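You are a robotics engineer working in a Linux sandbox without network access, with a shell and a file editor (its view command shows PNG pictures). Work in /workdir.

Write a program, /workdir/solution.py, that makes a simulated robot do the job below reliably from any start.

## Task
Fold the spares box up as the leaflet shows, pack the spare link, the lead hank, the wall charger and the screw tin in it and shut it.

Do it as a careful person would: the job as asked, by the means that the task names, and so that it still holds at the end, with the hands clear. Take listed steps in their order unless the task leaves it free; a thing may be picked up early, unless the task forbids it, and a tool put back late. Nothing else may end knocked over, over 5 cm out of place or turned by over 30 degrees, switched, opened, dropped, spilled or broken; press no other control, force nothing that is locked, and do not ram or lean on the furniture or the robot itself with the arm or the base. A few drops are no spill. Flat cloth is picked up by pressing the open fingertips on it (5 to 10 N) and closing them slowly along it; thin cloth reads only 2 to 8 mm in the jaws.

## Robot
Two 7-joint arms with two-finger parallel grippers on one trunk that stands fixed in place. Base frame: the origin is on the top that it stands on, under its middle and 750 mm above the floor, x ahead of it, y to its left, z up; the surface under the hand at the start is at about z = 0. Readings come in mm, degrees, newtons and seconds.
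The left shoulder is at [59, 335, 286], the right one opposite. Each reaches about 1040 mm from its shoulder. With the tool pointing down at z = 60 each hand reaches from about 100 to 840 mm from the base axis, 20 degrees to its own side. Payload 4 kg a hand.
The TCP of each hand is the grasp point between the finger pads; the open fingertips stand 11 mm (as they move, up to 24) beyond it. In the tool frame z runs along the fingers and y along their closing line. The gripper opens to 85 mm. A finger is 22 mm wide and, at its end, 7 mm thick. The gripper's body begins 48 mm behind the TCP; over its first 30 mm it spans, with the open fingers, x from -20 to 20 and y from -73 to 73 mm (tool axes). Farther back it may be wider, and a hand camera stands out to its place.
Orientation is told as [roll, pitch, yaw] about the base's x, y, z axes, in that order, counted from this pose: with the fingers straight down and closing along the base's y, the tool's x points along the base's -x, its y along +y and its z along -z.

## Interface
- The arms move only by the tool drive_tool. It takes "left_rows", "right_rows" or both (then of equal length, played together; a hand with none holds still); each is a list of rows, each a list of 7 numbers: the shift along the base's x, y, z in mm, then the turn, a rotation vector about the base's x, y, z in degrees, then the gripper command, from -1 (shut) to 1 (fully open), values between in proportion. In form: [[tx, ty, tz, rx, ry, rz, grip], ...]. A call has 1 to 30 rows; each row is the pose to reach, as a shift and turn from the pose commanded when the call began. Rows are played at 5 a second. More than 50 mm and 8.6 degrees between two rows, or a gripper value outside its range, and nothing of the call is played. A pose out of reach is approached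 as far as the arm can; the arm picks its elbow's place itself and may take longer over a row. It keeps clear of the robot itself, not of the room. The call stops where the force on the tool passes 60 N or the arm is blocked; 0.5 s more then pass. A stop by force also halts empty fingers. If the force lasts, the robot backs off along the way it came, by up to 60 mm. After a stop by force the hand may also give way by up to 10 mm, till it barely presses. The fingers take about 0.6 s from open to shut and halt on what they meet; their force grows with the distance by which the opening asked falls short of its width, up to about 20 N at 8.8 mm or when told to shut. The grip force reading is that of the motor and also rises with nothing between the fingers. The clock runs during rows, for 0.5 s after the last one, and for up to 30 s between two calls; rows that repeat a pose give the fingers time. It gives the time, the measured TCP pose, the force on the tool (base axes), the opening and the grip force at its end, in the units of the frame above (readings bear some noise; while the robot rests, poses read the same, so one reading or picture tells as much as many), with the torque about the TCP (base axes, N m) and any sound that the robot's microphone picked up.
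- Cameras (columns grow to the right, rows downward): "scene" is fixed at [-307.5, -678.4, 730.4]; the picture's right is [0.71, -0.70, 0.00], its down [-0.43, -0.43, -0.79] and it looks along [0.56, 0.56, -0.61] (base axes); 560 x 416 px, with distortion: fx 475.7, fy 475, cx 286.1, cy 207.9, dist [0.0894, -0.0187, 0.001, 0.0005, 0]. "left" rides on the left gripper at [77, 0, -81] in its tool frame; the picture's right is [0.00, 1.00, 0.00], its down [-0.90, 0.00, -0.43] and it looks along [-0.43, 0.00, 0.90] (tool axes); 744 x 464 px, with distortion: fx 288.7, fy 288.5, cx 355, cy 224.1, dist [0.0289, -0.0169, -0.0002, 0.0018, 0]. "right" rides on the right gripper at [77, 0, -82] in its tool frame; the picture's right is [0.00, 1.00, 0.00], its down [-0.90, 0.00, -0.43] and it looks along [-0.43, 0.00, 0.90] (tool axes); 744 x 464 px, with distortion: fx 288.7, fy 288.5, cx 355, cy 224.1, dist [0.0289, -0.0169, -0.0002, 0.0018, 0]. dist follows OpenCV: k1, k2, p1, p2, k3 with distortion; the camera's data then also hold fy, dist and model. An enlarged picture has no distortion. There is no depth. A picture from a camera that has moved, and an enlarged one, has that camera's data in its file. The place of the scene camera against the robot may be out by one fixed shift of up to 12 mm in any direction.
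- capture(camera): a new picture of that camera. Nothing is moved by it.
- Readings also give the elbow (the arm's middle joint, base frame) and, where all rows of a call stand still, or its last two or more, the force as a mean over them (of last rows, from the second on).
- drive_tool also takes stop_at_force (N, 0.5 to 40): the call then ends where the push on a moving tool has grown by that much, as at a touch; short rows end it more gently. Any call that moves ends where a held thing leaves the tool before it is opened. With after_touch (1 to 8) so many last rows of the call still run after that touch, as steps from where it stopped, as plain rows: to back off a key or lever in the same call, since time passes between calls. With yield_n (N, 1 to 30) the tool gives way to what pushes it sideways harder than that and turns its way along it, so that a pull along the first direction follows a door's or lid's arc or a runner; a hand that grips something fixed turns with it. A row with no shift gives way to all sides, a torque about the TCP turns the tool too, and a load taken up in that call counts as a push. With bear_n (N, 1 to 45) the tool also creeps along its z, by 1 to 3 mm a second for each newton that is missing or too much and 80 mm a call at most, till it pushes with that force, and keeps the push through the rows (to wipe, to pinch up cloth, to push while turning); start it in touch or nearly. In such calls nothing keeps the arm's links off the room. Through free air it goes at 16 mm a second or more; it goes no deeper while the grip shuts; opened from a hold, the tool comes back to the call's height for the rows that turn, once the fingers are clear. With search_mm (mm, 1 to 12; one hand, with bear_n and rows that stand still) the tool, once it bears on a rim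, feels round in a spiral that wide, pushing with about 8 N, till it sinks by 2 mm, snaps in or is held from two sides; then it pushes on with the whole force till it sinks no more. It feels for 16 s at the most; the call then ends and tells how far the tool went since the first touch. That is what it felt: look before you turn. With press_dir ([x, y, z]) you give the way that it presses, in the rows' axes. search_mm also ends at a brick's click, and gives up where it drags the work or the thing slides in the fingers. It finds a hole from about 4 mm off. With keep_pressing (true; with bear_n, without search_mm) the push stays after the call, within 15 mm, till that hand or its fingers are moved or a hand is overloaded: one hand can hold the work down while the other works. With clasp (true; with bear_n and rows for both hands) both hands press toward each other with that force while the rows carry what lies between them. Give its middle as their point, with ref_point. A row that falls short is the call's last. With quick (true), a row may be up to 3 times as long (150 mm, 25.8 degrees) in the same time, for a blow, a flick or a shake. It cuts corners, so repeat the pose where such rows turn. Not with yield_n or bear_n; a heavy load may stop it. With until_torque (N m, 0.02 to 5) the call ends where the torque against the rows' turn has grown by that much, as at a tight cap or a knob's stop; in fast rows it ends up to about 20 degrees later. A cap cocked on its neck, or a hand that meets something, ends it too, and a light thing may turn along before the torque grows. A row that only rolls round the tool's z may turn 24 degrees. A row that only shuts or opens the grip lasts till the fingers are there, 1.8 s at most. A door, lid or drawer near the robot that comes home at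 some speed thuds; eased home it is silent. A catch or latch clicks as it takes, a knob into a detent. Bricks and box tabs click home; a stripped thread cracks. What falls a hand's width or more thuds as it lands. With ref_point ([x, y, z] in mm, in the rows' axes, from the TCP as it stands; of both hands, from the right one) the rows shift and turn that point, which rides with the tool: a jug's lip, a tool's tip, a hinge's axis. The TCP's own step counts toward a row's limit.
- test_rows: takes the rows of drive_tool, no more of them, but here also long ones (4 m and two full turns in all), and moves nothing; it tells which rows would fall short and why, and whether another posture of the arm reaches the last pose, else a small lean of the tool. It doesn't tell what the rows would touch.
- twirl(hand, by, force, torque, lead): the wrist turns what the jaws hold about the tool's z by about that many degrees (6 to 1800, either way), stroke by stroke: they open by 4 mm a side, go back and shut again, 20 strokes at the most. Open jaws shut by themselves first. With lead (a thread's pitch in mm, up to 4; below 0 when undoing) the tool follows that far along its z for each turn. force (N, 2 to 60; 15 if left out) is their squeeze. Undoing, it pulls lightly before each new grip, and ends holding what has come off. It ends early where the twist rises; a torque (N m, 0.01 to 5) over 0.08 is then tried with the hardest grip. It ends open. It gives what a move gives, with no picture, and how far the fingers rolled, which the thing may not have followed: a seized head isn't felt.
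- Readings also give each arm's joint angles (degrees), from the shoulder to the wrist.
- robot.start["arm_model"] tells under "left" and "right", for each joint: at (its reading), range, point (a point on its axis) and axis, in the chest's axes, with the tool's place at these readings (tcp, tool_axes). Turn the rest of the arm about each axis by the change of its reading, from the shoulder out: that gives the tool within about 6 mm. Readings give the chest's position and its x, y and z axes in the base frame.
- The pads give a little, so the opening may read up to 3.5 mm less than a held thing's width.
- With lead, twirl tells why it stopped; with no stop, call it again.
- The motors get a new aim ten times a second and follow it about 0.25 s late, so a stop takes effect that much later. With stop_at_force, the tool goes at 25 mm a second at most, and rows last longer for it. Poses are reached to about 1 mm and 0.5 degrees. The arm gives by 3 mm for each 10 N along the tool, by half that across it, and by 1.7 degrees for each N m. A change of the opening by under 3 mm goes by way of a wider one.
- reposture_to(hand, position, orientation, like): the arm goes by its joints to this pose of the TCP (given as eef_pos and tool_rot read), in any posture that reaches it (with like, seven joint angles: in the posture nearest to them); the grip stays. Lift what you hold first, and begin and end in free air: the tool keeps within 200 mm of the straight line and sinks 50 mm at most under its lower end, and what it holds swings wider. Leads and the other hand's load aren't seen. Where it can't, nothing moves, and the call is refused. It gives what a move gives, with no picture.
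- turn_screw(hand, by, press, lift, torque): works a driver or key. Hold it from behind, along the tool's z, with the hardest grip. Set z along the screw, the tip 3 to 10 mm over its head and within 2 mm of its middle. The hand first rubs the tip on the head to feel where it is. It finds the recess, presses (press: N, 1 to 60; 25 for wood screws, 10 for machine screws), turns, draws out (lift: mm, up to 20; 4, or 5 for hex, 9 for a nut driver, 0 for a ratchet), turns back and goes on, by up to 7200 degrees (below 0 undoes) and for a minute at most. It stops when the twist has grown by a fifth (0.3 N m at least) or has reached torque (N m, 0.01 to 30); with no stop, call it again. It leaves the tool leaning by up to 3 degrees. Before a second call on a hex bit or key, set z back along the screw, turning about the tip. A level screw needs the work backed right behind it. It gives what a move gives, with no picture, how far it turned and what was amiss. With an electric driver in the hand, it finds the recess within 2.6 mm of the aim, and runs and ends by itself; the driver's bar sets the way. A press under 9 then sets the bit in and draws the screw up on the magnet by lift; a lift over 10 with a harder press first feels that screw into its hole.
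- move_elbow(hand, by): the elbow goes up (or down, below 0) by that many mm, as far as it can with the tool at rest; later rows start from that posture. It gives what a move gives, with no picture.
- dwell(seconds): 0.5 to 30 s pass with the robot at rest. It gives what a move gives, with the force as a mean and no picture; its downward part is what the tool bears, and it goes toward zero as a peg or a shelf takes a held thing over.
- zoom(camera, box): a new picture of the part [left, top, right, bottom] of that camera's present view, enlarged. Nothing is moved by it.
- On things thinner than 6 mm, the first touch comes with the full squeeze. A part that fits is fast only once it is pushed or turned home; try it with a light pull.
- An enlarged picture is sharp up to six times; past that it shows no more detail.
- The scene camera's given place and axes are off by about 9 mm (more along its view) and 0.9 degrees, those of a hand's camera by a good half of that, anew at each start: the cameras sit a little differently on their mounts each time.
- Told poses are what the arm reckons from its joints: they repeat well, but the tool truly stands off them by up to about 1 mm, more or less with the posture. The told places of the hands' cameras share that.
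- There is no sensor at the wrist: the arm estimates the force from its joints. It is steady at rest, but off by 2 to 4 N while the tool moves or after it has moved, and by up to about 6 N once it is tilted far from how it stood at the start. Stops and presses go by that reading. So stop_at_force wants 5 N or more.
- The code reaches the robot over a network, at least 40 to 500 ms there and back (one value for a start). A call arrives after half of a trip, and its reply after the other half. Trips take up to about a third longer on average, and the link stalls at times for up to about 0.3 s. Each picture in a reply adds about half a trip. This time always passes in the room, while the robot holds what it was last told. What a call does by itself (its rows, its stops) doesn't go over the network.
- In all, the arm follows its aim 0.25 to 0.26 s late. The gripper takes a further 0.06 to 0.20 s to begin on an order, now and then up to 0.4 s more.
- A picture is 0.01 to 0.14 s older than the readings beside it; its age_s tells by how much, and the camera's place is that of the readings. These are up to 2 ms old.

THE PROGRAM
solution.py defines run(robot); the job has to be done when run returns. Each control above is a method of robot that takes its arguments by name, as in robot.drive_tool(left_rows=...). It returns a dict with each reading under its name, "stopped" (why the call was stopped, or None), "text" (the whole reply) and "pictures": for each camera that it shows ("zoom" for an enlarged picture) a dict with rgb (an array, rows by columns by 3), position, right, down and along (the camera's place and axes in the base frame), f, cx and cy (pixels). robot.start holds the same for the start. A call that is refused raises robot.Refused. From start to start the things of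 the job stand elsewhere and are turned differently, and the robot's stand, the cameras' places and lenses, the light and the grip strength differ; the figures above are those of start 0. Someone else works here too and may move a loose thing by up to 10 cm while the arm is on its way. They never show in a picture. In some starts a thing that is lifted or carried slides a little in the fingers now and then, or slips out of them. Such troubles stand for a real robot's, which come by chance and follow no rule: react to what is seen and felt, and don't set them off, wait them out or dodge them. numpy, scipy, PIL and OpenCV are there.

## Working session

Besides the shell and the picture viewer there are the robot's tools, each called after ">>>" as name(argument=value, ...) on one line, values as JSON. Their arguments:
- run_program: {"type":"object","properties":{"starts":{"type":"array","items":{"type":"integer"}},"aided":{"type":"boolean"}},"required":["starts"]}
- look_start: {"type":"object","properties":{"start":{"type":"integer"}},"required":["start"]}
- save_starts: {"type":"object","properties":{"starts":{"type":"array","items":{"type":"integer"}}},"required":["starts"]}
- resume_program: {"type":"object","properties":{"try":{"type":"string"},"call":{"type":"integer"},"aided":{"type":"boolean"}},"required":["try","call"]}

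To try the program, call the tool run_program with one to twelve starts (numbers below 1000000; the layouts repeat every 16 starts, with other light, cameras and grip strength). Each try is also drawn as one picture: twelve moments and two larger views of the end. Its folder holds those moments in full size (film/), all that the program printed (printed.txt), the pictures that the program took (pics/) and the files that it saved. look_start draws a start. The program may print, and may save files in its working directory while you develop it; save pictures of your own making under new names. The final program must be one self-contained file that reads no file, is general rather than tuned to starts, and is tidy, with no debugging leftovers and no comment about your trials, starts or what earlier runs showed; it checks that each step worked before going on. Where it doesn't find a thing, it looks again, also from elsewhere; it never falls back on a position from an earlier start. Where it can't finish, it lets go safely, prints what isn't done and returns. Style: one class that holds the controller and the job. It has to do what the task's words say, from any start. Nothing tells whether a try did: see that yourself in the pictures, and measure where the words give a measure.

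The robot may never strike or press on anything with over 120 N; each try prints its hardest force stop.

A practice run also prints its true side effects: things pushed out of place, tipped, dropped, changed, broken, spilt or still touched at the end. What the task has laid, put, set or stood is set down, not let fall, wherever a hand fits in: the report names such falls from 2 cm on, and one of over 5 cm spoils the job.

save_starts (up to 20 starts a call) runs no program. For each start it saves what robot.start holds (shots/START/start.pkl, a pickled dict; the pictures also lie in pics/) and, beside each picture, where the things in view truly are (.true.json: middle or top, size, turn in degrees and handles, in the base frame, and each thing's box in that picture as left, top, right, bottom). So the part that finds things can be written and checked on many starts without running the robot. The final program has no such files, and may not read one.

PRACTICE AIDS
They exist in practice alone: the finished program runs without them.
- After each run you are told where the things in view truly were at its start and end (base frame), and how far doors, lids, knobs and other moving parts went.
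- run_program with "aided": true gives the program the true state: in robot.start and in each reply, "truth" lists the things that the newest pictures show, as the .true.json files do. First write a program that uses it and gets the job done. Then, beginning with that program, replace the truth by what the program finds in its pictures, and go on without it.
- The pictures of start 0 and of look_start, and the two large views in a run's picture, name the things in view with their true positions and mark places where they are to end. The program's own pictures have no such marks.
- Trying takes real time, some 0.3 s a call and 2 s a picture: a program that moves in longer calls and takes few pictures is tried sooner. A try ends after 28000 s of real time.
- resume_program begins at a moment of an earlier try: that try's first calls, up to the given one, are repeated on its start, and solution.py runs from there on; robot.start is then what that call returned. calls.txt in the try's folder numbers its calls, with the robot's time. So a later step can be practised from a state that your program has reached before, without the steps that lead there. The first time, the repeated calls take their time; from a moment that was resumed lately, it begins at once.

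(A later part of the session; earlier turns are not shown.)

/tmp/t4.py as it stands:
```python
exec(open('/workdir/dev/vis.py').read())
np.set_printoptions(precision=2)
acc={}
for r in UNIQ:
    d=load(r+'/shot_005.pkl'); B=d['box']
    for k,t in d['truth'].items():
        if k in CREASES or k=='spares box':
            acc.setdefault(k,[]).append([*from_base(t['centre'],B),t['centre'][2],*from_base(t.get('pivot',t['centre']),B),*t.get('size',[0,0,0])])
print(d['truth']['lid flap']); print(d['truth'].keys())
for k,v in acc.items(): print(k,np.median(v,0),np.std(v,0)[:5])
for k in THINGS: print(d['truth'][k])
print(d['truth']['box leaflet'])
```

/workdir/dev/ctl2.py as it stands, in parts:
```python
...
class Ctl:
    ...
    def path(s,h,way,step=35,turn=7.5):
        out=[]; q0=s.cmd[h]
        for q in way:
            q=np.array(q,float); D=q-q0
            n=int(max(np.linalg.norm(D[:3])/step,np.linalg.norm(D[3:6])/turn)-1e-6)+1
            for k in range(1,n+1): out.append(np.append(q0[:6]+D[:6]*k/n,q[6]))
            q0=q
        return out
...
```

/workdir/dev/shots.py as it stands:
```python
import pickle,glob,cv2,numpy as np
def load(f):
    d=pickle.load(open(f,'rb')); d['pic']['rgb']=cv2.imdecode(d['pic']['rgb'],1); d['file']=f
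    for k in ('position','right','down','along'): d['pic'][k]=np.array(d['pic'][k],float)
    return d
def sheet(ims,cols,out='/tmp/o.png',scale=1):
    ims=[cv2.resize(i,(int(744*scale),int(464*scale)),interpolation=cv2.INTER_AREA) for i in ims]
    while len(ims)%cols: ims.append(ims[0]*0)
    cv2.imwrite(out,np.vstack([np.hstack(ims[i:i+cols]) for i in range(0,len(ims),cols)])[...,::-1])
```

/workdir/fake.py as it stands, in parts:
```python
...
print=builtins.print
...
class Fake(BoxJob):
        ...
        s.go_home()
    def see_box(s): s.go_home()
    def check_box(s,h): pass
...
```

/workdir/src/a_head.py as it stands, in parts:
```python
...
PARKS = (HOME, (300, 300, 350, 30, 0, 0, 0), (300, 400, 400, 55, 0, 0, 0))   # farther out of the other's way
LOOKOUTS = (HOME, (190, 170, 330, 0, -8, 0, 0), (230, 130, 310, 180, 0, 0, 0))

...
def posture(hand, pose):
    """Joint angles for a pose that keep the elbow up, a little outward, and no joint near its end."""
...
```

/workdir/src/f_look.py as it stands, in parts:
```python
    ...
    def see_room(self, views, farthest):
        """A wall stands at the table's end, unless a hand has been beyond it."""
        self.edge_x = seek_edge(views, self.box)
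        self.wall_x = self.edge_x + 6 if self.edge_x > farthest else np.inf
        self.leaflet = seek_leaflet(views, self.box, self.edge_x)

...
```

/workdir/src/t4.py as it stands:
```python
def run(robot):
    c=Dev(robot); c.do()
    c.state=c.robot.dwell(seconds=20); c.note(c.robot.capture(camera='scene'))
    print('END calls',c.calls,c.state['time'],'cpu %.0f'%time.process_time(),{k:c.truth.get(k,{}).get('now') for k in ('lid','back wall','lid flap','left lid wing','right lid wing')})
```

>>> run_program(starts=[33,34,35,37,39,42,46,47], aided=true)

```text
start 33: the program ran to its end; ended at 116 s after 36 calls; force stops 0; side effects: none; picture: runs/075_start33/film.png
truly, at the start (base frame, mm): spares box middle [195.0, 44.0, 2.0], turned -90.0 degrees; spare link middle [9.0, 217.0, 8.0], turned 17.0 degrees; spares box inside top [196.0, 44.0, 3.0], turned -90.0 degrees; lead hank middle [255.0, 259.0, 11.0], turned 26.0 degrees; wall charger middle [68.0, -147.0, 11.0], turned -50.0 degrees; screw tin middle [149.0, -161.0, 9.0], turned -74.0 degrees; spares box left lid wing middle [364.0, 149.0, 2.0], turned to 0.0 degrees (shut 90.0, open 0.0); spares box right lid wing middle [363.0, -63.0, 2.0], turned to 0.0 degrees (shut 90.0, open 0.0); spares box right back ear middle [279.0, -72.0, 2.0], turned to 0.0 degrees (shut 90.0, open 0.0); spares box lid middle [361.0, 43.0, 2.0], turned to -0.0 degrees (shut 90.0, open 0.0); spares box left back ear middle [280.0, 159.0, 2.0], turned to 0.0 degrees (shut 90.0, open 0.0); box leaflet middle [340.0, -305.0, 133.0], turned -92.0 degrees; spares box lid flap middle [437.0, 43.0, 2.0], turned to 0.0 degrees (shut 90.0, open 0.0); spares box back wall middle [280.0, 44.0, 2.0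], turned to -0.0 degrees (shut 90.0, open 0.0); spares box right side middle [194.0, -71.0, 2.0], turned to 0.0 degrees (shut 90.0, open 0.0); spares box left side middle [195.0, 160.0, 2.0], turned to 0.0 degrees (shut 90.0, open 0.0)
truly, at the end (base frame, mm): spares box middle [195.0, 44.0, 2.0], turned -90.0 degrees; spare link middle [9.0, 217.0, 8.0], turned 17.0 degrees; spares box inside top [196.0, 44.0, 3.0], turned -90.0 degrees; lead hank middle [255.0, 259.0, 11.0], turned 26.0 degrees; wall charger middle [68.0, -147.0, 11.0], turned -50.0 degrees; screw tin middle [149.0, -161.0, 9.0], turned -74.0 degrees; box leaflet middle [340.0, -305.0, 133.0], turned -92.0 degrees; spares box left side middle [195.0, 160.0, 2.0], turned to 0.0 degrees (shut 90.0, open 0.0); spares box left back ear middle [280.0, 159.0, 2.0], turned to 0.0 degrees (shut 90.0, open 0.0); spares box left front ear middle [108.0, 160.0, 2.0], turned to 0.0 degrees (shut 90.0, open 0.0); spares box right side middle [194.0, -71.0, 2.0], turned to 0.0 degrees (shut 90.0, open 0.0); spares box right back ear middle [279.0, -72.0, 2.0], turned to 0.0 degrees (shut 90.0, open 0.0); spares box right front ear middle [107.0, -71.0, 2.0], turned to 0.0 degrees (shut 90.0, open 0.0); spares box left lid wing middle [364.0, 149.0, 2.0], turned to 0.0 degrees (shut 90.0, open 0.0); spares box back wall middle [280.0, 44.0, 2.0], turned to -0.0 degrees (shut 90.0, open 0.0); spares box front wall middle [109.0, 45.0, 2.0], turned to -0.0 degrees (shut 90.0, open 0.0)
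truly, parts that move: spares box left lid wing turns from 90 (shut) to 0 (open) degrees: 0 at the start, 0 to 0 on the way, 0 at the end; spares box right lid wing turns from 90 (shut) to 0 (open) degrees: 0 at the start, 0 to 0 on the way, 0 at the end; spares box right back ear turns from 90 (shut) to 0 (open) degrees: 0 at the start, 0 to 0 on the way, 0 at the end; spares box lid turns from 90 (shut) to 0 (open) degrees: -0 at the start, -0 to -0 on the way, -0 at the end; spares box left back ear turns from 90 (shut) to 0 (open) degrees: 0 at the start, 0 to 0 on the way, 0 at the end; spares box lid flap turns from 90 (shut) to 0 (open) degrees: 0 at the start, 0 to 0 on the way, 0 at the end; spares box back wall turns from 90 (shut) to 0 (open) degrees: -0 at the start, -0 to -0 on the way, -0 at the end; spares box right side turns from 90 (shut) to 0 (open) degrees: 0 at the start, 0 to 0 on the way, 0 at the end

start 34: the program ran to its end; ended at 114 s after 35 calls; force stops 0; side effects: none; picture: runs/075_start34/film.png
truly, at the start (base frame, mm): spares box middle [161.0, -3.0, 2.0], turned 91.0 degrees; spare link middle [208.0, -195.0, 8.0], turned 178.0 degrees; spares box inside top [159.0, -3.0, 3.0], turned 91.0 degrees; lead hank middle [42.0, -208.0, 11.0], turned 150.0 degrees; wall charger middle [270.0, 207.0, 11.0], turned 126.0 degrees; screw tin middle [88.0, 246.0, 9.0], turned 84.0 degrees; spares box left front ear middle [249.0, -117.0, 2.0], turned to 0.0 degrees (shut 90.0, open 0.0); spares box inner wall middle [291.0, -1.0, 2.0], turned to 0.0 degrees (shut 90.0, open 0.0); spares box wall top middle [269.0, -2.0, 2.0], turned to -0.0 degrees (shut 90.0, open 0.0); spares box right front ear middle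 [246.0, 113.0, 2.0], turned to 0.0 degrees (shut 90.0, open 0.0); spares box front wall middle [247.0, -2.0, 2.0], turned to -0.0 degrees (shut 90.0, open 0.0); spares box left side middle [162.0, -119.0, 2.0], turned to 0.0 degrees (shut 90.0, open 0.0); spares box right side middle [159.0, 113.0, 2.0], turned to 0.0 degrees (shut 90.0, open 0.0)
truly, at the end (base frame, mm): spares box middle [161.0, -3.0, 2.0], turned 91.0 degrees; spare link middle [208.0, -195.0, 8.0], turned 178.0 degrees; spares box inside top [159.0, -3.0, 3.0], turned 91.0 degrees; lead hank middle [42.0, -208.0, 11.0], turned 150.0 degrees; wall charger middle [270.0, 207.0, 11.0], turned 126.0 degrees; screw tin middle [88.0, 246.0, 9.0], turned 84.0 degrees; spares box left front ear middle [249.0, -117.0, 2.0], turned to 0.0 degrees (shut 90.0, open 0.0); spares box right front ear middle [246.0, 113.0, 2.0], turned to 0.0 degrees (shut 90.0, open 0.0); spares box left side middle [162.0, -119.0, 2.0], turned to 0.0 degrees (shut 90.0, open 0.0); spares box right side middle [159.0, 113.0, 2.0], turned to 0.0 degrees (shut 90.0, open 0.0); spares box left back ear middle [77.0, -119.0, 2.0], turned to 0.0 degrees (shut 90.0, open 0.0); spares box right back ear middle [75.0, 111.0, 2.0], turned to 0.0 degrees (shut 90.0, open 0.0); spares box front wall middle [247.0, -2.0, 2.0], turned to -0.0 degrees (shut 90.0, open 0.0); spares box wall top middle [269.0, -2.0, 2.0], turned to -0.0 degrees (shut 90.0, open 0.0); spares box inner wall middle [291.0, -1.0, 2.0], turned to 0.0 degrees (shut 90.0, open 0.0); spares box back wall middle [75.0, -4.0, 2.0], turned to -0.0 degrees (shut 90.0, open 0.0)
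truly, parts that move: spares box left front ear turns from 90 (shut) to 0 (open) degrees: 0 at the start, 0 to 0 on the way, 0 at the end; spares box inner wall turns from 90 (shut) to 0 (open) degrees: 0 at the start, 0 to 0 on the way, 0 at the end; spares box wall top turns from 90 (shut) to 0 (open) degrees: -0 at the start, -0 to -0 on the way, -0 at the end; spares box right front ear turns from 90 (shut) to 0 (open) degrees: 0 at the start, 0 to 0 on the way, 0 at the end; spares box front wall turns from 90 (shut) to 0 (open) degrees: -0 at the start, -0 to -0 on the way, -0 at the end; spares box left side turns from 90 (shut) to 0 (open) degrees: 0 at the start, 0 to 0 on the way, 0 at the end; spares box right side turns from 90 (shut) to 0 (open) degrees: 0 at the start, 0 to 0 on the way, 0 at the end; spares box right back ear turns from 90 (shut) to 0 (open) degrees: 0 at the start, 0 to 0 on the way, 0 at the end

start 35: the program ran to its end; ended at 100 s after 37 calls; force stops 0; side effects: none; picture: runs/075_start35/film.png
truly, at the start (base frame, mm): spares box middle [166.0, -21.0, 2.0], turned 86.0 degrees; spare link middle [236.0, -241.0, 8.0], turned 164.0 degrees; spares box inside top [165.0, -21.0, 3.0], turned 86.0 degrees; lead hank middle [43.0, -215.0, 11.0], turned 146.0 degrees; wall charger middle [152.0, 163.0, 11.0], turned 111.0 degrees; screw tin middle [73.0, 227.0, 9.0], turned 84.0 degrees; spares box right front ear middle [262.0, 87.0, 2.0], turned to 0.0 degrees (shut 90.0, open 0.0); spares box left front ear middle [244.0, -143.0, 2.0], turned to 0.0 degrees (shut 90.0, open 0.0); spares box inner wall middle [296.0, -31.0, 2.0], turned to 0.0 degrees (shut 90.0, open 0.0); spares box wall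 top middle [274.0, -30.0, 2.0], turned to -0.0 degrees (shut 90.0, open 0.0); spares box front wall middle [252.0, -28.0, 2.0], turned to -0.0 degrees (shut 90.0, open 0.0); spares box right side middle [175.0, 94.0, 2.0], turned to 0.0 degrees (shut 90.0, open 0.0); spares box left side middle [157.0, -136.0, 2.0], turned to 0.0 degrees (shut 90.0, open 0.0)
truly, at the end (base frame, mm): spares box middle [166.0, -21.0, 2.0], turned 86.0 degrees; spare link middle [236.0, -241.0, 8.0], turned 164.0 degrees; spares box inside top [165.0, -21.0, 3.0], turned 86.0 degrees; lead hank middle [43.0, -215.0, 11.0], turned 146.0 degrees; wall charger middle [152.0, 163.0, 11.0], turned 111.0 degrees; screw tin middle [73.0, 227.0, 9.0], turned 84.0 degrees; spares box left front ear middle [244.0, -143.0, 2.0], turned to 0.0 degrees (shut 90.0, open 0.0); spares box left side middle [157.0, -136.0, 2.0], turned to 0.0 degrees (shut 90.0, open 0.0); spares box right side middle [175.0, 94.0, 2.0], turned to 0.0 degrees (shut 90.0, open 0.0); spares box right front ear middle [262.0, 87.0, 2.0], turned to 0.0 degrees (shut 90.0, open 0.0); spares box right back ear middle [91.0, 100.0, 2.0], turned to 0.0 degrees (shut 90.0, open 0.0); spares box left back ear middle [73.0, -129.0, 2.0], turned to 0.0 degrees (shut 90.0, open 0.0); spares box front wall middle [252.0, -28.0, 2.0], turned to -0.0 degrees (shut 90.0, open 0.0); spares box wall top middle [274.0, -30.0, 2.0], turned to -0.0 degrees (shut 90.0, open 0.0); spares box inner wall middle [296.0, -31.0, 2.0], turned to 0.0 degrees (shut 90.0, open 0.0); spares box back wall middle [81.0, -14.0, 2.0], turned to -0.0 degrees (shut 90.0, open 0.0)
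truly, parts that move: spares box right front ear turns from 90 (shut) to 0 (open) degrees: 0 at the start, 0 to 0 on the way, 0 at the end; spares box left front ear turns from 90 (shut) to 0 (open) degrees: 0 at the start, 0 to 0 on the way, 0 at the end; spares box inner wall turns from 90 (shut) to 0 (open) degrees: 0 at the start, 0 to 0 on the way, 0 at the end; spares box wall top turns from 90 (shut) to 0 (open) degrees: -0 at the start, -0 to -0 on the way, -0 at the end; spares box front wall turns from 90 (shut) to 0 (open) degrees: -0 at the start, -0 to -0 on the way, -0 at the end; spares box right side turns from 90 (shut) to 0 (open) degrees: 0 at the start, 0 to 0 on the way, 0 at the end; spares box left side turns from 90 (shut) to 0 (open) degrees: 0 at the start, 0 to 0 on the way, 0 at the end; spares box right back ear turns from 90 (shut) to 0 (open) degrees: 0 at the start, 0 to 0 on the way, 0 at the end

start 37: the program ran to its end; ended at 101 s after 37 calls; force stops 0; side effects: none; picture: runs/075_start37/film.png
truly, at the start (base frame, mm): spares box middle [164.0, -36.0, 2.0], turned -86.0 degrees; spare link middle [17.0, 155.0, 8.0], turned -30.0 degrees; spares box inside top [166.0, -36.0, 3.0], turned -86.0 degrees; lead hank middle [310.0, 140.0, 11.0], turned 21.0 degrees; wall charger middle [10.0, -181.0, 11.0], turned -79.0 degrees; screw tin middle [208.0, -210.0, 9.0], turned -80.0 degrees; box leaflet middle [358.0, -374.0, 133.0], turned -88.0 degrees; spares box right lid wing middle [340.0, -130.0, 2.0], turned to 0.0 degrees (shut 90.0, open 0.0); spares box right back ear middle [257.0, -145.0, 2.0], turned to 0.0 degrees (shut 90.0, open 0.0); spares box right side middle [172.0, -152.0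, 2.0], turned to 0.0 degrees (shut 90.0, open 0.0); spares box lid middle [330.0, -25.0, 2.0], turned to -0.0 degrees (shut 90.0, open 0.0); spares box back wall middle [250.0, -30.0, 2.0], turned to -0.0 degrees (shut 90.0, open 0.0); spares box lid flap middle [406.0, -20.0, 2.0], turned to 0.0 degrees (shut 90.0, open 0.0); spares box left lid wing middle [325.0, 81.0, 2.0], turned to 0.0 degrees (shut 90.0, open 0.0); spares box right front ear middle [85.0, -157.0, 2.0], turned to 0.0 degrees (shut 90.0, open 0.0); spares box left back ear middle [241.0, 85.0, 2.0], turned to 0.0 degrees (shut 90.0, open 0.0)
truly, at the end (base frame, mm): spares box middle [164.0, -36.0, 2.0], turned -86.0 degrees; spare link middle [17.0, 155.0, 8.0], turned -30.0 degrees; spares box inside top [166.0, -36.0, 3.0], turned -86.0 degrees; lead hank middle [310.0, 140.0, 11.0], turned 21.0 degrees; wall charger middle [10.0, -181.0, 11.0], turned -79.0 degrees; screw tin middle [208.0, -210.0, 9.0], turned -80.0 degrees; spares box right side middle [172.0, -152.0, 2.0], turned to 0.0 degrees (shut 90.0, open 0.0); spares box right back ear middle [257.0, -145.0, 2.0], turned to 0.0 degrees (shut 90.0, open 0.0); box leaflet middle [358.0, -374.0, 133.0], turned -88.0 degrees; spares box left back ear middle [241.0, 85.0, 2.0], turned to 0.0 degrees (shut 90.0, open 0.0); spares box left side middle [156.0, 79.0, 2.0], turned to 0.0 degrees (shut 90.0, open 0.0); spares box right front ear middle [85.0, -157.0, 2.0], turned to 0.0 degrees (shut 90.0, open 0.0); spares box right lid wing middle [340.0, -130.0, 2.0], turned to 0.0 degrees (shut 90.0, open 0.0); spares box left lid wing middle [325.0, 81.0, 2.0], turned to 0.0 degrees (shut 90.0, open 0.0); spares box back wall middle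 [250.0, -30.0, 2.0], turned to -0.0 degrees (shut 90.0, open 0.0); spares box left front ear middle [70.0, 73.0, 2.0], turned to 0.0 degrees (shut 90.0, open 0.0)
truly, parts that move: spares box right lid wing turns from 90 (shut) to 0 (open) degrees: 0 at the start, 0 to 0 on the way, 0 at the end; spares box right back ear turns from 90 (shut) to 0 (open) degrees: 0 at the start, 0 to 0 on the way, 0 at the end; spares box right side turns from 90 (shut) to 0 (open) degrees: 0 at the start, 0 to 0 on the way, 0 at the end; spares box lid turns from 90 (shut) to 0 (open) degrees: -0 at the start, -0 to -0 on the way, -0 at the end; spares box back wall turns from 90 (shut) to 0 (open) degrees: -0 at the start, -0 to -0 on the way, -0 at the end; spares box lid flap turns from 90 (shut) to 0 (open) degrees: 0 at the start, 0 to 0 on the way, 0 at the end; spares box left lid wing turns from 90 (shut) to 0 (open) degrees: 0 at the start, 0 to 0 on the way, 0 at the end; spares box right front ear turns from 90 (shut) to 0 (open) degrees: 0 at the start, 0 to 0 on the way, 0 at the end

start 39: the program ran to its end; ended at 97 s after 35 calls; force stops 0; side effects: none; picture: runs/075_start39/film.png
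truly, at the start (base frame, mm): spares box middle [188.0, 3.0, 2.0], turned -80.0 degrees; spare link middle [84.0, 210.0, 8.0], turned -21.0 degrees; spares box inside top [189.0, 3.0, 3.0], turned -80.0 degrees; lead hank middle [200.0, 197.0, 11.0], turned -1.0 degrees; wall charger middle [36.0, -210.0, 11.0], turned -76.0 degrees; box leaflet middle [358.0, -408.0, 133.0], turned -90.0 degrees; spares box right lid wing middle [372.0, -74.0, 2.0], turned to 0.0 degrees (shut 90.0, open 0.0); spares box right back ear middle [291.0, -97.0, 2.0], turned to 0.0 degrees (shut 90.0, open 0.0); spares box left lid wing middle [337.0, 135.0, 2.0], turned to 0.0 degrees (shut 90.0, open 0.0); spares box lid flap middle [427.0, 43.0, 2.0], turned to 0.0 degrees (shut 90.0, open 0.0); spares box lid middle [352.0, 30.0, 2.0], turned to -0.0 degrees (shut 90.0, open 0.0); spares box right side middle [207.0, -111.0, 2.0], turned to 0.0 degrees (shut 90.0, open 0.0); spares box left back ear middle [252.0, 130.0, 2.0], turned to 0.0 degrees (shut 90.0, open 0.0); spares box back wall middle [272.0, 17.0, 2.0], turned to -0.0 degrees (shut 90.0, open 0.0); spares box left side middle [169.0, 117.0, 2.0], turned to 0.0 degrees (shut 90.0, open 0.0); spares box right front ear middle [122.0, -126.0, 2.0], turned to 0.0 degrees (shut 90.0, open 0.0)
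truly, at the end (base frame, mm): spares box middle [188.0, 3.0, 2.0], turned -80.0 degrees; spare link middle [84.0, 210.0, 8.0], turned -21.0 degrees; spares box inside top [189.0, 3.0, 3.0], turned -80.0 degrees; lead hank middle [200.0, 197.0, 11.0], turned -1.0 degrees; wall charger middle [36.0, -210.0, 11.0], turned -76.0 degrees; screw tin middle [106.0, -252.0, 9.0], turned -118.0 degrees; spares box left back ear middle [252.0, 130.0, 2.0], turned to 0.0 degrees (shut 90.0, open 0.0); spares box right side middle [207.0, -111.0, 2.0], turned to 0.0 degrees (shut 90.0, open 0.0); spares box left side middle [169.0, 117.0, 2.0], turned to 0.0 degrees (shut 90.0, open 0.0); spares box right front ear middle [122.0, -126.0, 2.0], turned to 0.0 degrees (shut 90.0, open 0.0); spares box right back ear middle [291.0, -97.0, 2.0], turned to 0.0 degrees (shut 90.0, open 0.0); spares box left lid wing middle [337.0, 135.0, 2.0], turned to 0.0 degrees (shut 90.0, open 0.0); box leaflet middle [358.0, -408.0, 133.0], turned -90.0 degrees; spares box left front ear middle [83.0, 102.0, 2.0], turned to 0.0 degrees (shut 90.0, open 0.0); spares box back wall middle [272.0, 17.0, 2.0], turned to -0.0 degrees (shut 90.0, open 0.0); spares box right lid wing middle [372.0, -74.0, 2.0], turned to 0.0 degrees (shut 90.0, open 0.0)
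truly, parts that move: spares box right lid wing turns from 90 (shut) to 0 (open) degrees: 0 at the start, 0 to 0 on the way, 0 at the end; spares box right back ear turns from 90 (shut) to 0 (open) degrees: 0 at the start, 0 to 0 on the way, 0 at the end; spares box left lid wing turns from 90 (shut) to 0 (open) degrees: 0 at the start, 0 to 0 on the way, 0 at the end; spares box lid flap turns from 90 (shut) to 0 (open) degrees: 0 at the start, 0 to 0 on the way, 0 at the end; spares box lid turns from 90 (shut) to 0 (open) degrees: -0 at the start, -0 to -0 on the way, -0 at the end; spares box right side turns from 90 (shut) to 0 (open) degrees: 0 at the start, 0 to 0 on the way, 0 at the end; spares box left back ear turns from 90 (shut) to 0 (open) degrees: 0 at the start, 0 to 0 on the way, 0 at the end; spares box back wall turns from 90 (shut) to 0 (open) degrees: -0 at the start, -0 to -0 on the way, -0 at the end

start 42: the program ran to its end; ended at 103 s after 35 calls; force stops 0; side effects: none; picture: runs/075_start42/film.png
truly, at the start (base frame, mm): spares box middle [136.0, -2.0, 2.0], turned 92.0 degrees; spare link middle [177.0, -259.0, 8.0], turned -150.0 degrees; spares box inside top [134.0, -2.0, 3.0], turned 92.0 degrees; lead hank middle [41.0, -251.0, 11.0], turned 178.0 degrees; wall charger middle [218.0, 193.0, 11.0], turned 129.0 degrees; screw tin middle [133.0, 185.0, 9.0], turned 99.0 degrees; spares box inner wall middle [266.0, 2.0, 2.0], turned to 0.0 degrees (shut 90.0, open 0.0); spares box wall top middle [244.0, 1.0, 2.0], turned to -0.0 degrees (shut 90.0, open 0.0); spares box right front ear middle [219.0, 116.0, 2.0], turned to 0.0 degrees (shut 90.0, open 0.0); spares box front wall middle [222.0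, 0.0, 2.0], turned to -0.0 degrees (shut 90.0, open 0.0); spares box left front ear middle [226.0, -115.0, 2.0], turned to 0.0 degrees (shut 90.0, open 0.0); spares box right side middle [133.0, 113.0, 2.0], turned to 0.0 degrees (shut 90.0, open 0.0); spares box left side middle [140.0, -118.0, 2.0], turned to 0.0 degrees (shut 90.0, open 0.0)
truly, at the end (base frame, mm): spares box middle [136.0, -2.0, 2.0], turned 92.0 degrees; spare link middle [177.0, -259.0, 8.0], turned -150.0 degrees; spares box inside top [134.0, -2.0, 3.0], turned 92.0 degrees; lead hank middle [41.0, -251.0, 11.0], turned 178.0 degrees; wall charger middle [218.0, 193.0, 11.0], turned 129.0 degrees; screw tin middle [133.0, 185.0, 9.0], turned 99.0 degrees; spares box right front ear middle [219.0, 116.0, 2.0], turned to 0.0 degrees (shut 90.0, open 0.0); spares box left front ear middle [226.0, -115.0, 2.0], turned to 0.0 degrees (shut 90.0, open 0.0); spares box left side middle [140.0, -118.0, 2.0], turned to 0.0 degrees (shut 90.0, open 0.0); spares box right side middle [133.0, 113.0, 2.0], turned to 0.0 degrees (shut 90.0, open 0.0); spares box left back ear middle [55.0, -120.0, 2.0], turned to 0.0 degrees (shut 90.0, open 0.0); spares box right back ear middle [48.0, 111.0, 2.0], turned to 0.0 degrees (shut 90.0, open 0.0); spares box front wall middle [222.0, 0.0, 2.0], turned to -0.0 degrees (shut 90.0, open 0.0); spares box wall top middle [244.0, 1.0, 2.0], turned to -0.0 degrees (shut 90.0, open 0.0); spares box inner wall middle [266.0, 2.0, 2.0], turned to 0.0 degrees (shut 90.0, open 0.0); spares box back wall middle [50.0, -5.0, 2.0], turned to -0.0 degrees (shut 90.0, open 0.0)
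truly, parts that move: spares box inner wall turns from 90 (shut) to 0 (open) degrees: 0 at the start, 0 to 0 on the way, 0 at the end; spares box wall top turns from 90 (shut) to 0 (open) degrees: -0 at the start, -0 to -0 on the way, -0 at the end; spares box right front ear turns from 90 (shut) to 0 (open) degrees: 0 at the start, 0 to 0 on the way, 0 at the end; spares box front wall turns from 90 (shut) to 0 (open) degrees: -0 at the start, -0 to -0 on the way, -0 at the end; spares box left front ear turns from 90 (shut) to 0 (open) degrees: 0 at the start, 0 to 0 on the way, 0 at the end; spares box right side turns from 90 (shut) to 0 (open) degrees: 0 at the start, 0 to 0 on the way, 0 at the end; spares box left side turns from 90 (shut) to 0 (open) degrees: 0 at the start, 0 to 0 on the way, 0 at the end; spares box right back ear turns from 90 (shut) to 0 (open) degrees: 0 at the start, 0 to 0 on the way, 0 at the end

start 46: the program ran to its end; ended at 97 s after 35 calls; force stops 0; side effects: none; picture: runs/075_start46/film.png
truly, at the start (base frame, mm): spares box middle [186.0, -5.0, 2.0], turned 84.0 degrees; spare link middle [175.0, -209.0, 8.0], turned -147.0 degrees; spares box inside top [185.0, -4.0, 3.0], turned 84.0 degrees; lead hank middle [20.0, -185.0, 11.0], turned -179.0 degrees; wall charger middle [170.0, 177.0, 11.0], turned 86.0 degrees; screw tin middle [118.0, 194.0, 9.0], turned 92.0 degrees; spares box right front ear middle [285.0, 101.0, 2.0], turned to 0.0 degrees (shut 90.0, open 0.0); spares box inner wall middle [316.0, -19.0, 2.0], turned to 0.0 degrees (shut 90.0, open 0.0); spares box wall top middle [294.0, -16.0, 2.0], turned to -0.0 degrees (shut 90.0, open 0.0); spares box left front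 ear middle [260.0, -129.0, 2.0], turned to 0.0 degrees (shut 90.0, open 0.0); spares box front wall middle [272.0, -14.0, 2.0], turned to -0.0 degrees (shut 90.0, open 0.0); spares box right side middle [199.0, 110.0, 2.0], turned to 0.0 degrees (shut 90.0, open 0.0); spares box left side middle [174.0, -120.0, 2.0], turned to 0.0 degrees (shut 90.0, open 0.0); spares box right back ear middle [114.0, 119.0, 2.0], turned to 0.0 degrees (shut 90.0, open 0.0)
truly, at the end (base frame, mm): spares box middle [186.0, -5.0, 2.0], turned 84.0 degrees; spare link middle [175.0, -209.0, 8.0], turned -147.0 degrees; spares box inside top [185.0, -4.0, 3.0], turned 84.0 degrees; lead hank middle [20.0, -185.0, 11.0], turned -179.0 degrees; wall charger middle [170.0, 177.0, 11.0], turned 86.0 degrees; screw tin middle [118.0, 194.0, 9.0], turned 92.0 degrees; spares box left side middle [174.0, -120.0, 2.0], turned to 0.0 degrees (shut 90.0, open 0.0); spares box left front ear middle [260.0, -129.0, 2.0], turned to 0.0 degrees (shut 90.0, open 0.0); spares box right side middle [199.0, 110.0, 2.0], turned to 0.0 degrees (shut 90.0, open 0.0); spares box right front ear middle [285.0, 101.0, 2.0], turned to 0.0 degrees (shut 90.0, open 0.0); spares box right back ear middle [114.0, 119.0, 2.0], turned to 0.0 degrees (shut 90.0, open 0.0); spares box left back ear middle [90.0, -110.0, 2.0], turned to 0.0 degrees (shut 90.0, open 0.0); spares box front wall middle [272.0, -14.0, 2.0], turned to -0.0 degrees (shut 90.0, open 0.0); spares box wall top middle [294.0, -16.0, 2.0], turned to -0.0 degrees (shut 90.0, open 0.0); spares box right lid wing middle [30.0, 119.0, 2.0], turned to 0.0 degrees (shut 90.0, open 0.0); spares box inner wall middle [316.0, -19.0, 2.0], turned to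 0.0 degrees (shut 90.0, open 0.0)
truly, parts that move: spares box right front ear turns from 90 (shut) to 0 (open) degrees: 0 at the start, 0 to 0 on the way, 0 at the end; spares box inner wall turns from 90 (shut) to 0 (open) degrees: 0 at the start, 0 to 0 on the way, 0 at the end; spares box wall top turns from 90 (shut) to 0 (open) degrees: -0 at the start, -0 to -0 on the way, -0 at the end; spares box left front ear turns from 90 (shut) to 0 (open) degrees: 0 at the start, 0 to 0 on the way, 0 at the end; spares box front wall turns from 90 (shut) to 0 (open) degrees: -0 at the start, -0 to -0 on the way, -0 at the end; spares box right side turns from 90 (shut) to 0 (open) degrees: 0 at the start, 0 to 0 on the way, 0 at the end; spares box left side turns from 90 (shut) to 0 (open) degrees: 0 at the start, 0 to 0 on the way, 0 at the end; spares box right back ear turns from 90 (shut) to 0 (open) degrees: 0 at the start, 0 to 0 on the way, 0 at the end

start 47: the program ran to its end; ended at 103 s after 37 calls; force stops 0; side effects: none; picture: runs/075_start47/film.png
truly, at the start (base frame, mm): spares box middle [132.0, -29.0, 2.0], turned -94.0 degrees; spare link middle [33.0, 184.0, 8.0], turned -26.0 degrees; spares box inside top [133.0, -29.0, 3.0], turned -94.0 degrees; lead hank middle [203.0, 221.0, 11.0], turned 17.0 degrees; screw tin middle [194.0, -264.0, 9.0], turned -56.0 degrees; box leaflet middle [368.0, -401.0, 133.0], turned -91.0 degrees; spares box left lid wing middle [307.0, 65.0, 2.0], turned to 0.0 degrees (shut 90.0, open 0.0); spares box lid flap middle [373.0, -46.0, 2.0], turned to 0.0 degrees (shut 90.0, open 0.0); spares box lid middle [297.0, -40.0, 2.0], turned to -0.0 degrees (shut 90.0, open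 0.0); spares box left back ear middle [224.0, 80.0, 2.0], turned to 0.0 degrees (shut 90.0, open 0.0); spares box right lid wing middle [293.0, -146.0, 2.0], turned to 0.0 degrees (shut 90.0, open 0.0); spares box back wall middle [217.0, -35.0, 2.0], turned to -0.0 degrees (shut 90.0, open 0.0); spares box right back ear middle [208.0, -150.0, 2.0], turned to 0.0 degrees (shut 90.0, open 0.0); spares box left side middle [139.0, 86.0, 2.0], turned to 0.0 degrees (shut 90.0, open 0.0)
truly, at the end (base frame, mm): spares box middle [132.0, -29.0, 2.0], turned -94.0 degrees; spare link middle [33.0, 184.0, 8.0], turned -26.0 degrees; spares box inside top [133.0, -29.0, 3.0], turned -94.0 degrees; lead hank middle [203.0, 221.0, 11.0], turned 17.0 degrees; wall charger middle [104.0, -230.0, 11.0], turned -107.0 degrees; screw tin middle [194.0, -264.0, 9.0], turned -56.0 degrees; spares box right back ear middle [208.0, -150.0, 2.0], turned to 0.0 degrees (shut 90.0, open 0.0); spares box right lid wing middle [293.0, -146.0, 2.0], turned to 0.0 degrees (shut 90.0, open 0.0); spares box right side middle [124.0, -144.0, 2.0], turned to 0.0 degrees (shut 90.0, open 0.0); spares box left back ear middle [224.0, 80.0, 2.0], turned to 0.0 degrees (shut 90.0, open 0.0); spares box left side middle [139.0, 86.0, 2.0], turned to 0.0 degrees (shut 90.0, open 0.0); box leaflet middle [368.0, -401.0, 133.0], turned -91.0 degrees; spares box back wall middle [217.0, -35.0, 2.0], turned to -0.0 degrees (shut 90.0, open 0.0); spares box left lid wing middle [307.0, 65.0, 2.0], turned to 0.0 degrees (shut 90.0, open 0.0); spares box lid middle [297.0, -40.0, 2.0], turned to -0.0 degrees (shut 90.0, open 0.0); spares box right front ear middle [37.0, -138.0, 2.0], turned to 0.0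 degrees (shut 90.0, open 0.0)
truly, parts that move: spares box left lid wing turns from 90 (shut) to 0 (open) degrees: 0 at the start, 0 to 0 on the way, 0 at the end; spares box lid flap turns from 90 (shut) to 0 (open) degrees: 0 at the start, 0 to 0 on the way, 0 at the end; spares box lid turns from 90 (shut) to 0 (open) degrees: -0 at the start, -0 to -0 on the way, -0 at the end; spares box left back ear turns from 90 (shut) to 0 (open) degrees: 0 at the start, 0 to 0 on the way, 0 at the end; spares box right lid wing turns from 90 (shut) to 0 (open) degrees: 0 at the start, 0 to 0 on the way, 0 at the end; spares box back wall turns from 90 (shut) to 0 (open) degrees: -0 at the start, -0 to -0 on the way, -0 at the end; spares box right back ear turns from 90 (shut) to 0 (open) degrees: 0 at the start, 0 to 0 on the way, 0 at the end; spares box left side turns from 90 (shut) to 0 (open) degrees: 0 at the start, 0 to 0 on the way, 0 at the end
```

```bash
cd /workdir; for d in runs/075_start*; do echo "## $d"; grep -vE "swing True|^ *[0-9]+ [lr] p" $d/log.txt | sed 's/array//g' | cut -c1-420; done
```

```text
## runs/075_start33
survey [193.7  45.3  -0.4] err [-0.9  0.9 -0.1] edge 482.0 488.0 leaflet [ 338.1 -306.2  358. ] [340.0, -305.0, 133.0] {'left': ([ 2.6,  2.6,  2.1, -0.1,  0.2, -0.1]), 'right': ([-3.4,  8. , -9.8,  0.4,  0.1,  0.2])} {'left': ([-0.2,  0.6,  0.5,  0.1,  0.1,  0. ]), 'right': ([ 1.3, -0.5, -0.1, -0.1, -0.1, -0.1])} call 32
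  seen [193.7  45.3  -0.4] err [-0.9  0.9 -0.1] q 0.68 
{'spare link': ([  9, 218,  16]), 'lead hank': ([254, 258,  28]), 'wall charger': ([  68, -144,  132]), 'screw tin': ([ 148, -159,    0])}
END calls 36 104.4 cpu 14
## runs/075_start34
survey [ 160.6   -2.4 -179.5] err [-0.2  0.4 -0.2] edge 368.0 inf leaflet [-107.1  402.2  178. ] None {'left': ([1.4, 4. , 4.9, 0.3, 0. , 0.4]), 'right': ([ 2.2,  1.3,  7.6,  0.1,  0.3, -0.2])} {'left': ([ 0.2,  0.9,  0.5,  0.1,  0.1, -0. ]), 'right': ([ 0.3, -0.7,  0.3, -0.1, -0.1,  0. ])} call 31
  seen [ 160.6   -2.4 -179.5] err [-0.2  0.4 -0.2] q 0.97 
{'spare link': ([ 207, -196,  178]), 'lead hank': ([  42, -207,  150]), 'wall charger': ([269, 205, 126]), 'screw tin': ([ 88, 246,   0])}
END calls 35 102.7 cpu 14
## runs/075_start35
survey [166.3 -22.  175.8] err [-0.1 -1.   0.2] edge 346.0 inf leaflet [-116.9  337.8  184. ] [-113.0, 340.0, 133.0] {'left': ([ 3.4,  4.4,  0.5,  0.2, -0.3, -0. ]), 'right': ([-1.7, -3.7, -1.1,  0. ,  0.2, -0. ])} {'left': ([-0.8, -1.2,  0.6, -0. ,  0.1, -0. ]), 'right': ([ 0.1,  0.8,  0.9,  0.1,  0. , -0. ])} call 33
  seen [166.3 -22.  175.8] err [-0.1 -1.   0.2] q 0.98 
{'spare link': ([ 236, -241,  164]), 'lead hank': ([  45, -215,  146]), 'wall charger': ([151, 161, 112]), 'screw tin': ([ 72, 224,   0])}
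END calls 37 93.5 cpu 14
## runs/075_start37
survey [164.  -35.9   3.9] err [ 0.1  0.6 -0.2] edge 484.0 490.0 leaflet [ 358.8 -371.5    2. ] [358.0, -374.0, 133.0] {'left': ([-0.8, -3.9, 12.1,  0. , -0.3,  0.2]), 'right': ([ 2.4, -1.9,  8.2, -0.3,  0.6, -0. ])} {'left': ([-0.3,  0.3,  0.5,  0. ,  0.1, -0. ]), 'right': ([ 1.8,  0. , -0.1, -0.1, -0.2, -0. ])} call 33
  seen [164.  -35.9   3.9] err [ 0.1  0.5 -0.2] q 0.82 
{'spare link': ([ 19, 154, 150]), 'lead hank': ([308, 138,  24]), 'wall charger': ([  11, -179,  100]), 'screw tin': ([ 208, -209,    0])}
END calls 37 93.8 cpu 14
## runs/075_start39
survey [187.7   3.6   9.5] err [-0.1  0.9 -0.1] edge 484.0 490.0 leaflet [ 353.1 -408.2  358. ] [358.0, -408.0, 133.0] {'left': ([ 2.2, -3. , -4.2, -0. , -0.2, -0.4]), 'right': ([ 0.6,  2.3, -5.7,  0.2, -0.1,  0.4])} {'left': ([-0.4,  0.6,  0.8,  0. ,  0. , -0. ]), 'right': ([ 1.6, -0.9,  2. ,  0.1,  0.2,  0.1])} call 31
  seen [187.7   3.6   9.5] err [-0.1  0.9 -0.1] q 0.84 
  THINGS {'screw tin': ([ 0.,  4., -0.])} missing []
{'spare link': ([ 85, 211, 158]), 'lead hank': ([200, 196,   0]), 'wall charger': ([  36, -207,  104]), 'screw tin': ([ 106, -248,    0])}
END calls 35 90.6 cpu 13
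## runs/075_start42
survey [ 136.2   -2.5 -178. ] err [-0.  -0.3  0.2] edge 400.0 inf leaflet [ 97.2 689.9  86. ] None {'left': ([ 4.4, -3.3,  3.6, -0.5, -0.2, -0. ]), 'right': ([ 0.8, -4.5,  1.5, -0.2,  0. ,  0. ])} {'left': ([-0.3, -0.4,  0.3,  0. ,  0.1, -0.1]), 'right': ([ 0.3,  0.3,  0.9,  0.1, -0. ,  0. ])} call 31
  seen [ 136.2   -2.5 -178. ] err [ 0.  -0.3  0.2] q 0.96 
{'spare link': ([ 178, -258,   30]), 'lead hank': ([  43, -250,   -2]), 'wall charger': ([216, 191, 130]), 'screw tin': ([132, 184,   0])}
END calls 35 94.5 cpu 13
## runs/075_start46
survey [186.6  -4.3 173.9] err [0.1 0.6 0.1] edge 348.0 inf leaflet [-125.1  339.2  178. ] None {'left': ([ 1.6,  0.9,  6.3, -0.1,  0.2,  0.4]), 'right': ([ 2.4, -4. , -7.8, -0.6,  0.2, -0.1])} {'left': ([-0.7,  0.6,  0.4,  0.1,  0.1,  0.1]), 'right': ([ 0.6, -0.4,  1.3, -0. , -0. , -0. ])} call 31
  seen [186.6  -4.3 173.9] err [0.1 0.6 0.1] q 0.89 
{'spare link': ([ 175, -208,   34]), 'lead hank': ([  20, -184,    4]), 'wall charger': ([170, 175,  86]), 'screw tin': ([118, 194,   0])}
END calls 35 90.0 cpu 13
## runs/075_start47
survey [131.4 -29.3  -3.7] err [-0.2 -0.2  0.2] edge 484.0 490.0 leaflet [ 368.1 -399.2  358. ] [368.0, -401.0, 133.0] {'left': ([-0. ,  0.7,  6.7,  0. ,  0. , -0.1]), 'right': ([ 2. ,  2.2,  4.5, -0. ,  0.2,  0.2])} {'left': ([-0.7, -0.5,  0.5,  0. ,  0.1, -0. ]), 'right': ([0.7, 0.5, 1.2, 0. , 0. , 0. ])} call 33
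  seen [131.4 -29.3  -3.7] err [-0.2 -0.2  0.2] q 0.85 
{'spare link': ([ 33, 183, 154]), 'lead hank': ([201, 219,  18]), 'wall charger': ([ 104, -229,   72]), 'screw tin': ([ 194, -263,    0])}
END calls 37 96.0 cpu 13
```

```bash
cd /workdir; ls runs/075_start42/pics | grep png | head -8 | tr '\n' ' '; python3 - <<'E'
exec(open('/workdir/dev/vis.py').read())
f=sorted(glob.glob('/workdir/runs/075_start42/pics/*.png')); f=[x for x in f if not os.path.basename(x).startswith('000')]
sheet([cv2.imread(x)[...,::-1] for x in f[:4]],2,'/tmp/o.png',.7)
E
```

```text
000_left.png 000_right.png 000_scene.png 009_left.png 010_right.png 014_left.png 015_right.png 019_left.png 
```

View /tmp/o.png

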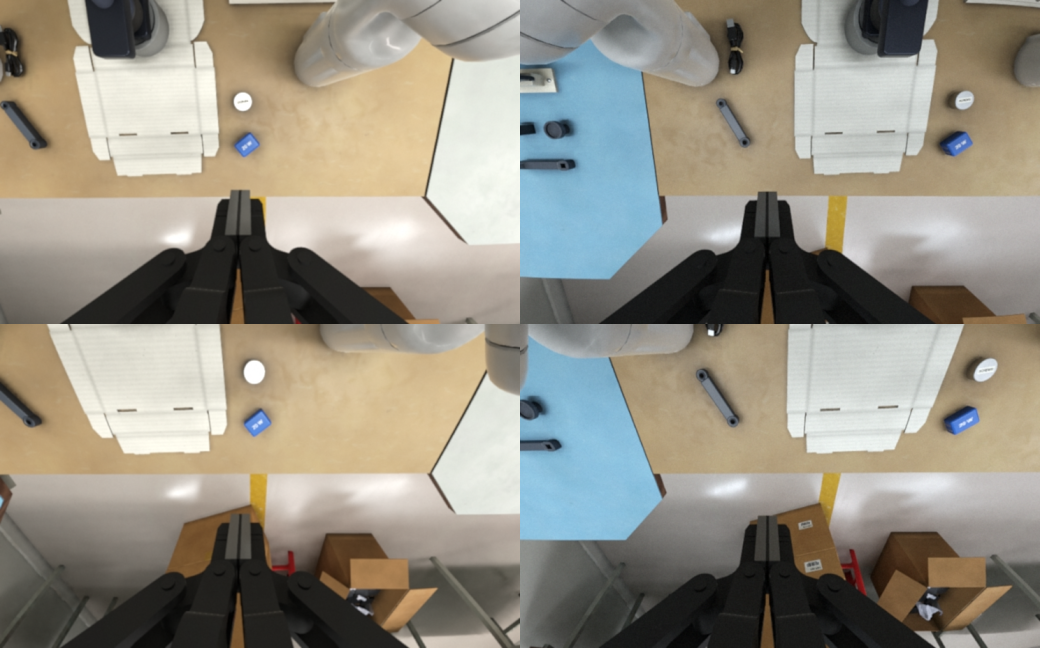

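```bash
cd /workdir; sed -i 's/(190, 170, 330, 0, -8, 0, 0)/(190, 170, 330, 0, 26, 0, 0)/' src/a_head.py; sed -i 's/self.edge_x = seek_edge(views, self.box)/self.edge_x = seek_edge(views[:2], self.box)/' src/f_look.py
python3 - <<'E'
exec(open('/workdir/dev/vis.py').read())
for p in LOOKOUTS: print(posture('left',np.array(p,float)))
E
sed -i 's/def see_box(s): s.go_home()/def see(s): s.go_home()/' fake.py; ./mk2.sh t4.py; python3 -c "import solution"; cp -r src src_bak8
```

```text
[ 33.2  -6.9   0.  110.   -6.5  87.  147.8]
[ 31.1   1.6   0.  106.7 -13.1  94.3 150.6]
[ 49.6  -5.5   0.  111.3  -0.   74.2 -49.6]
```

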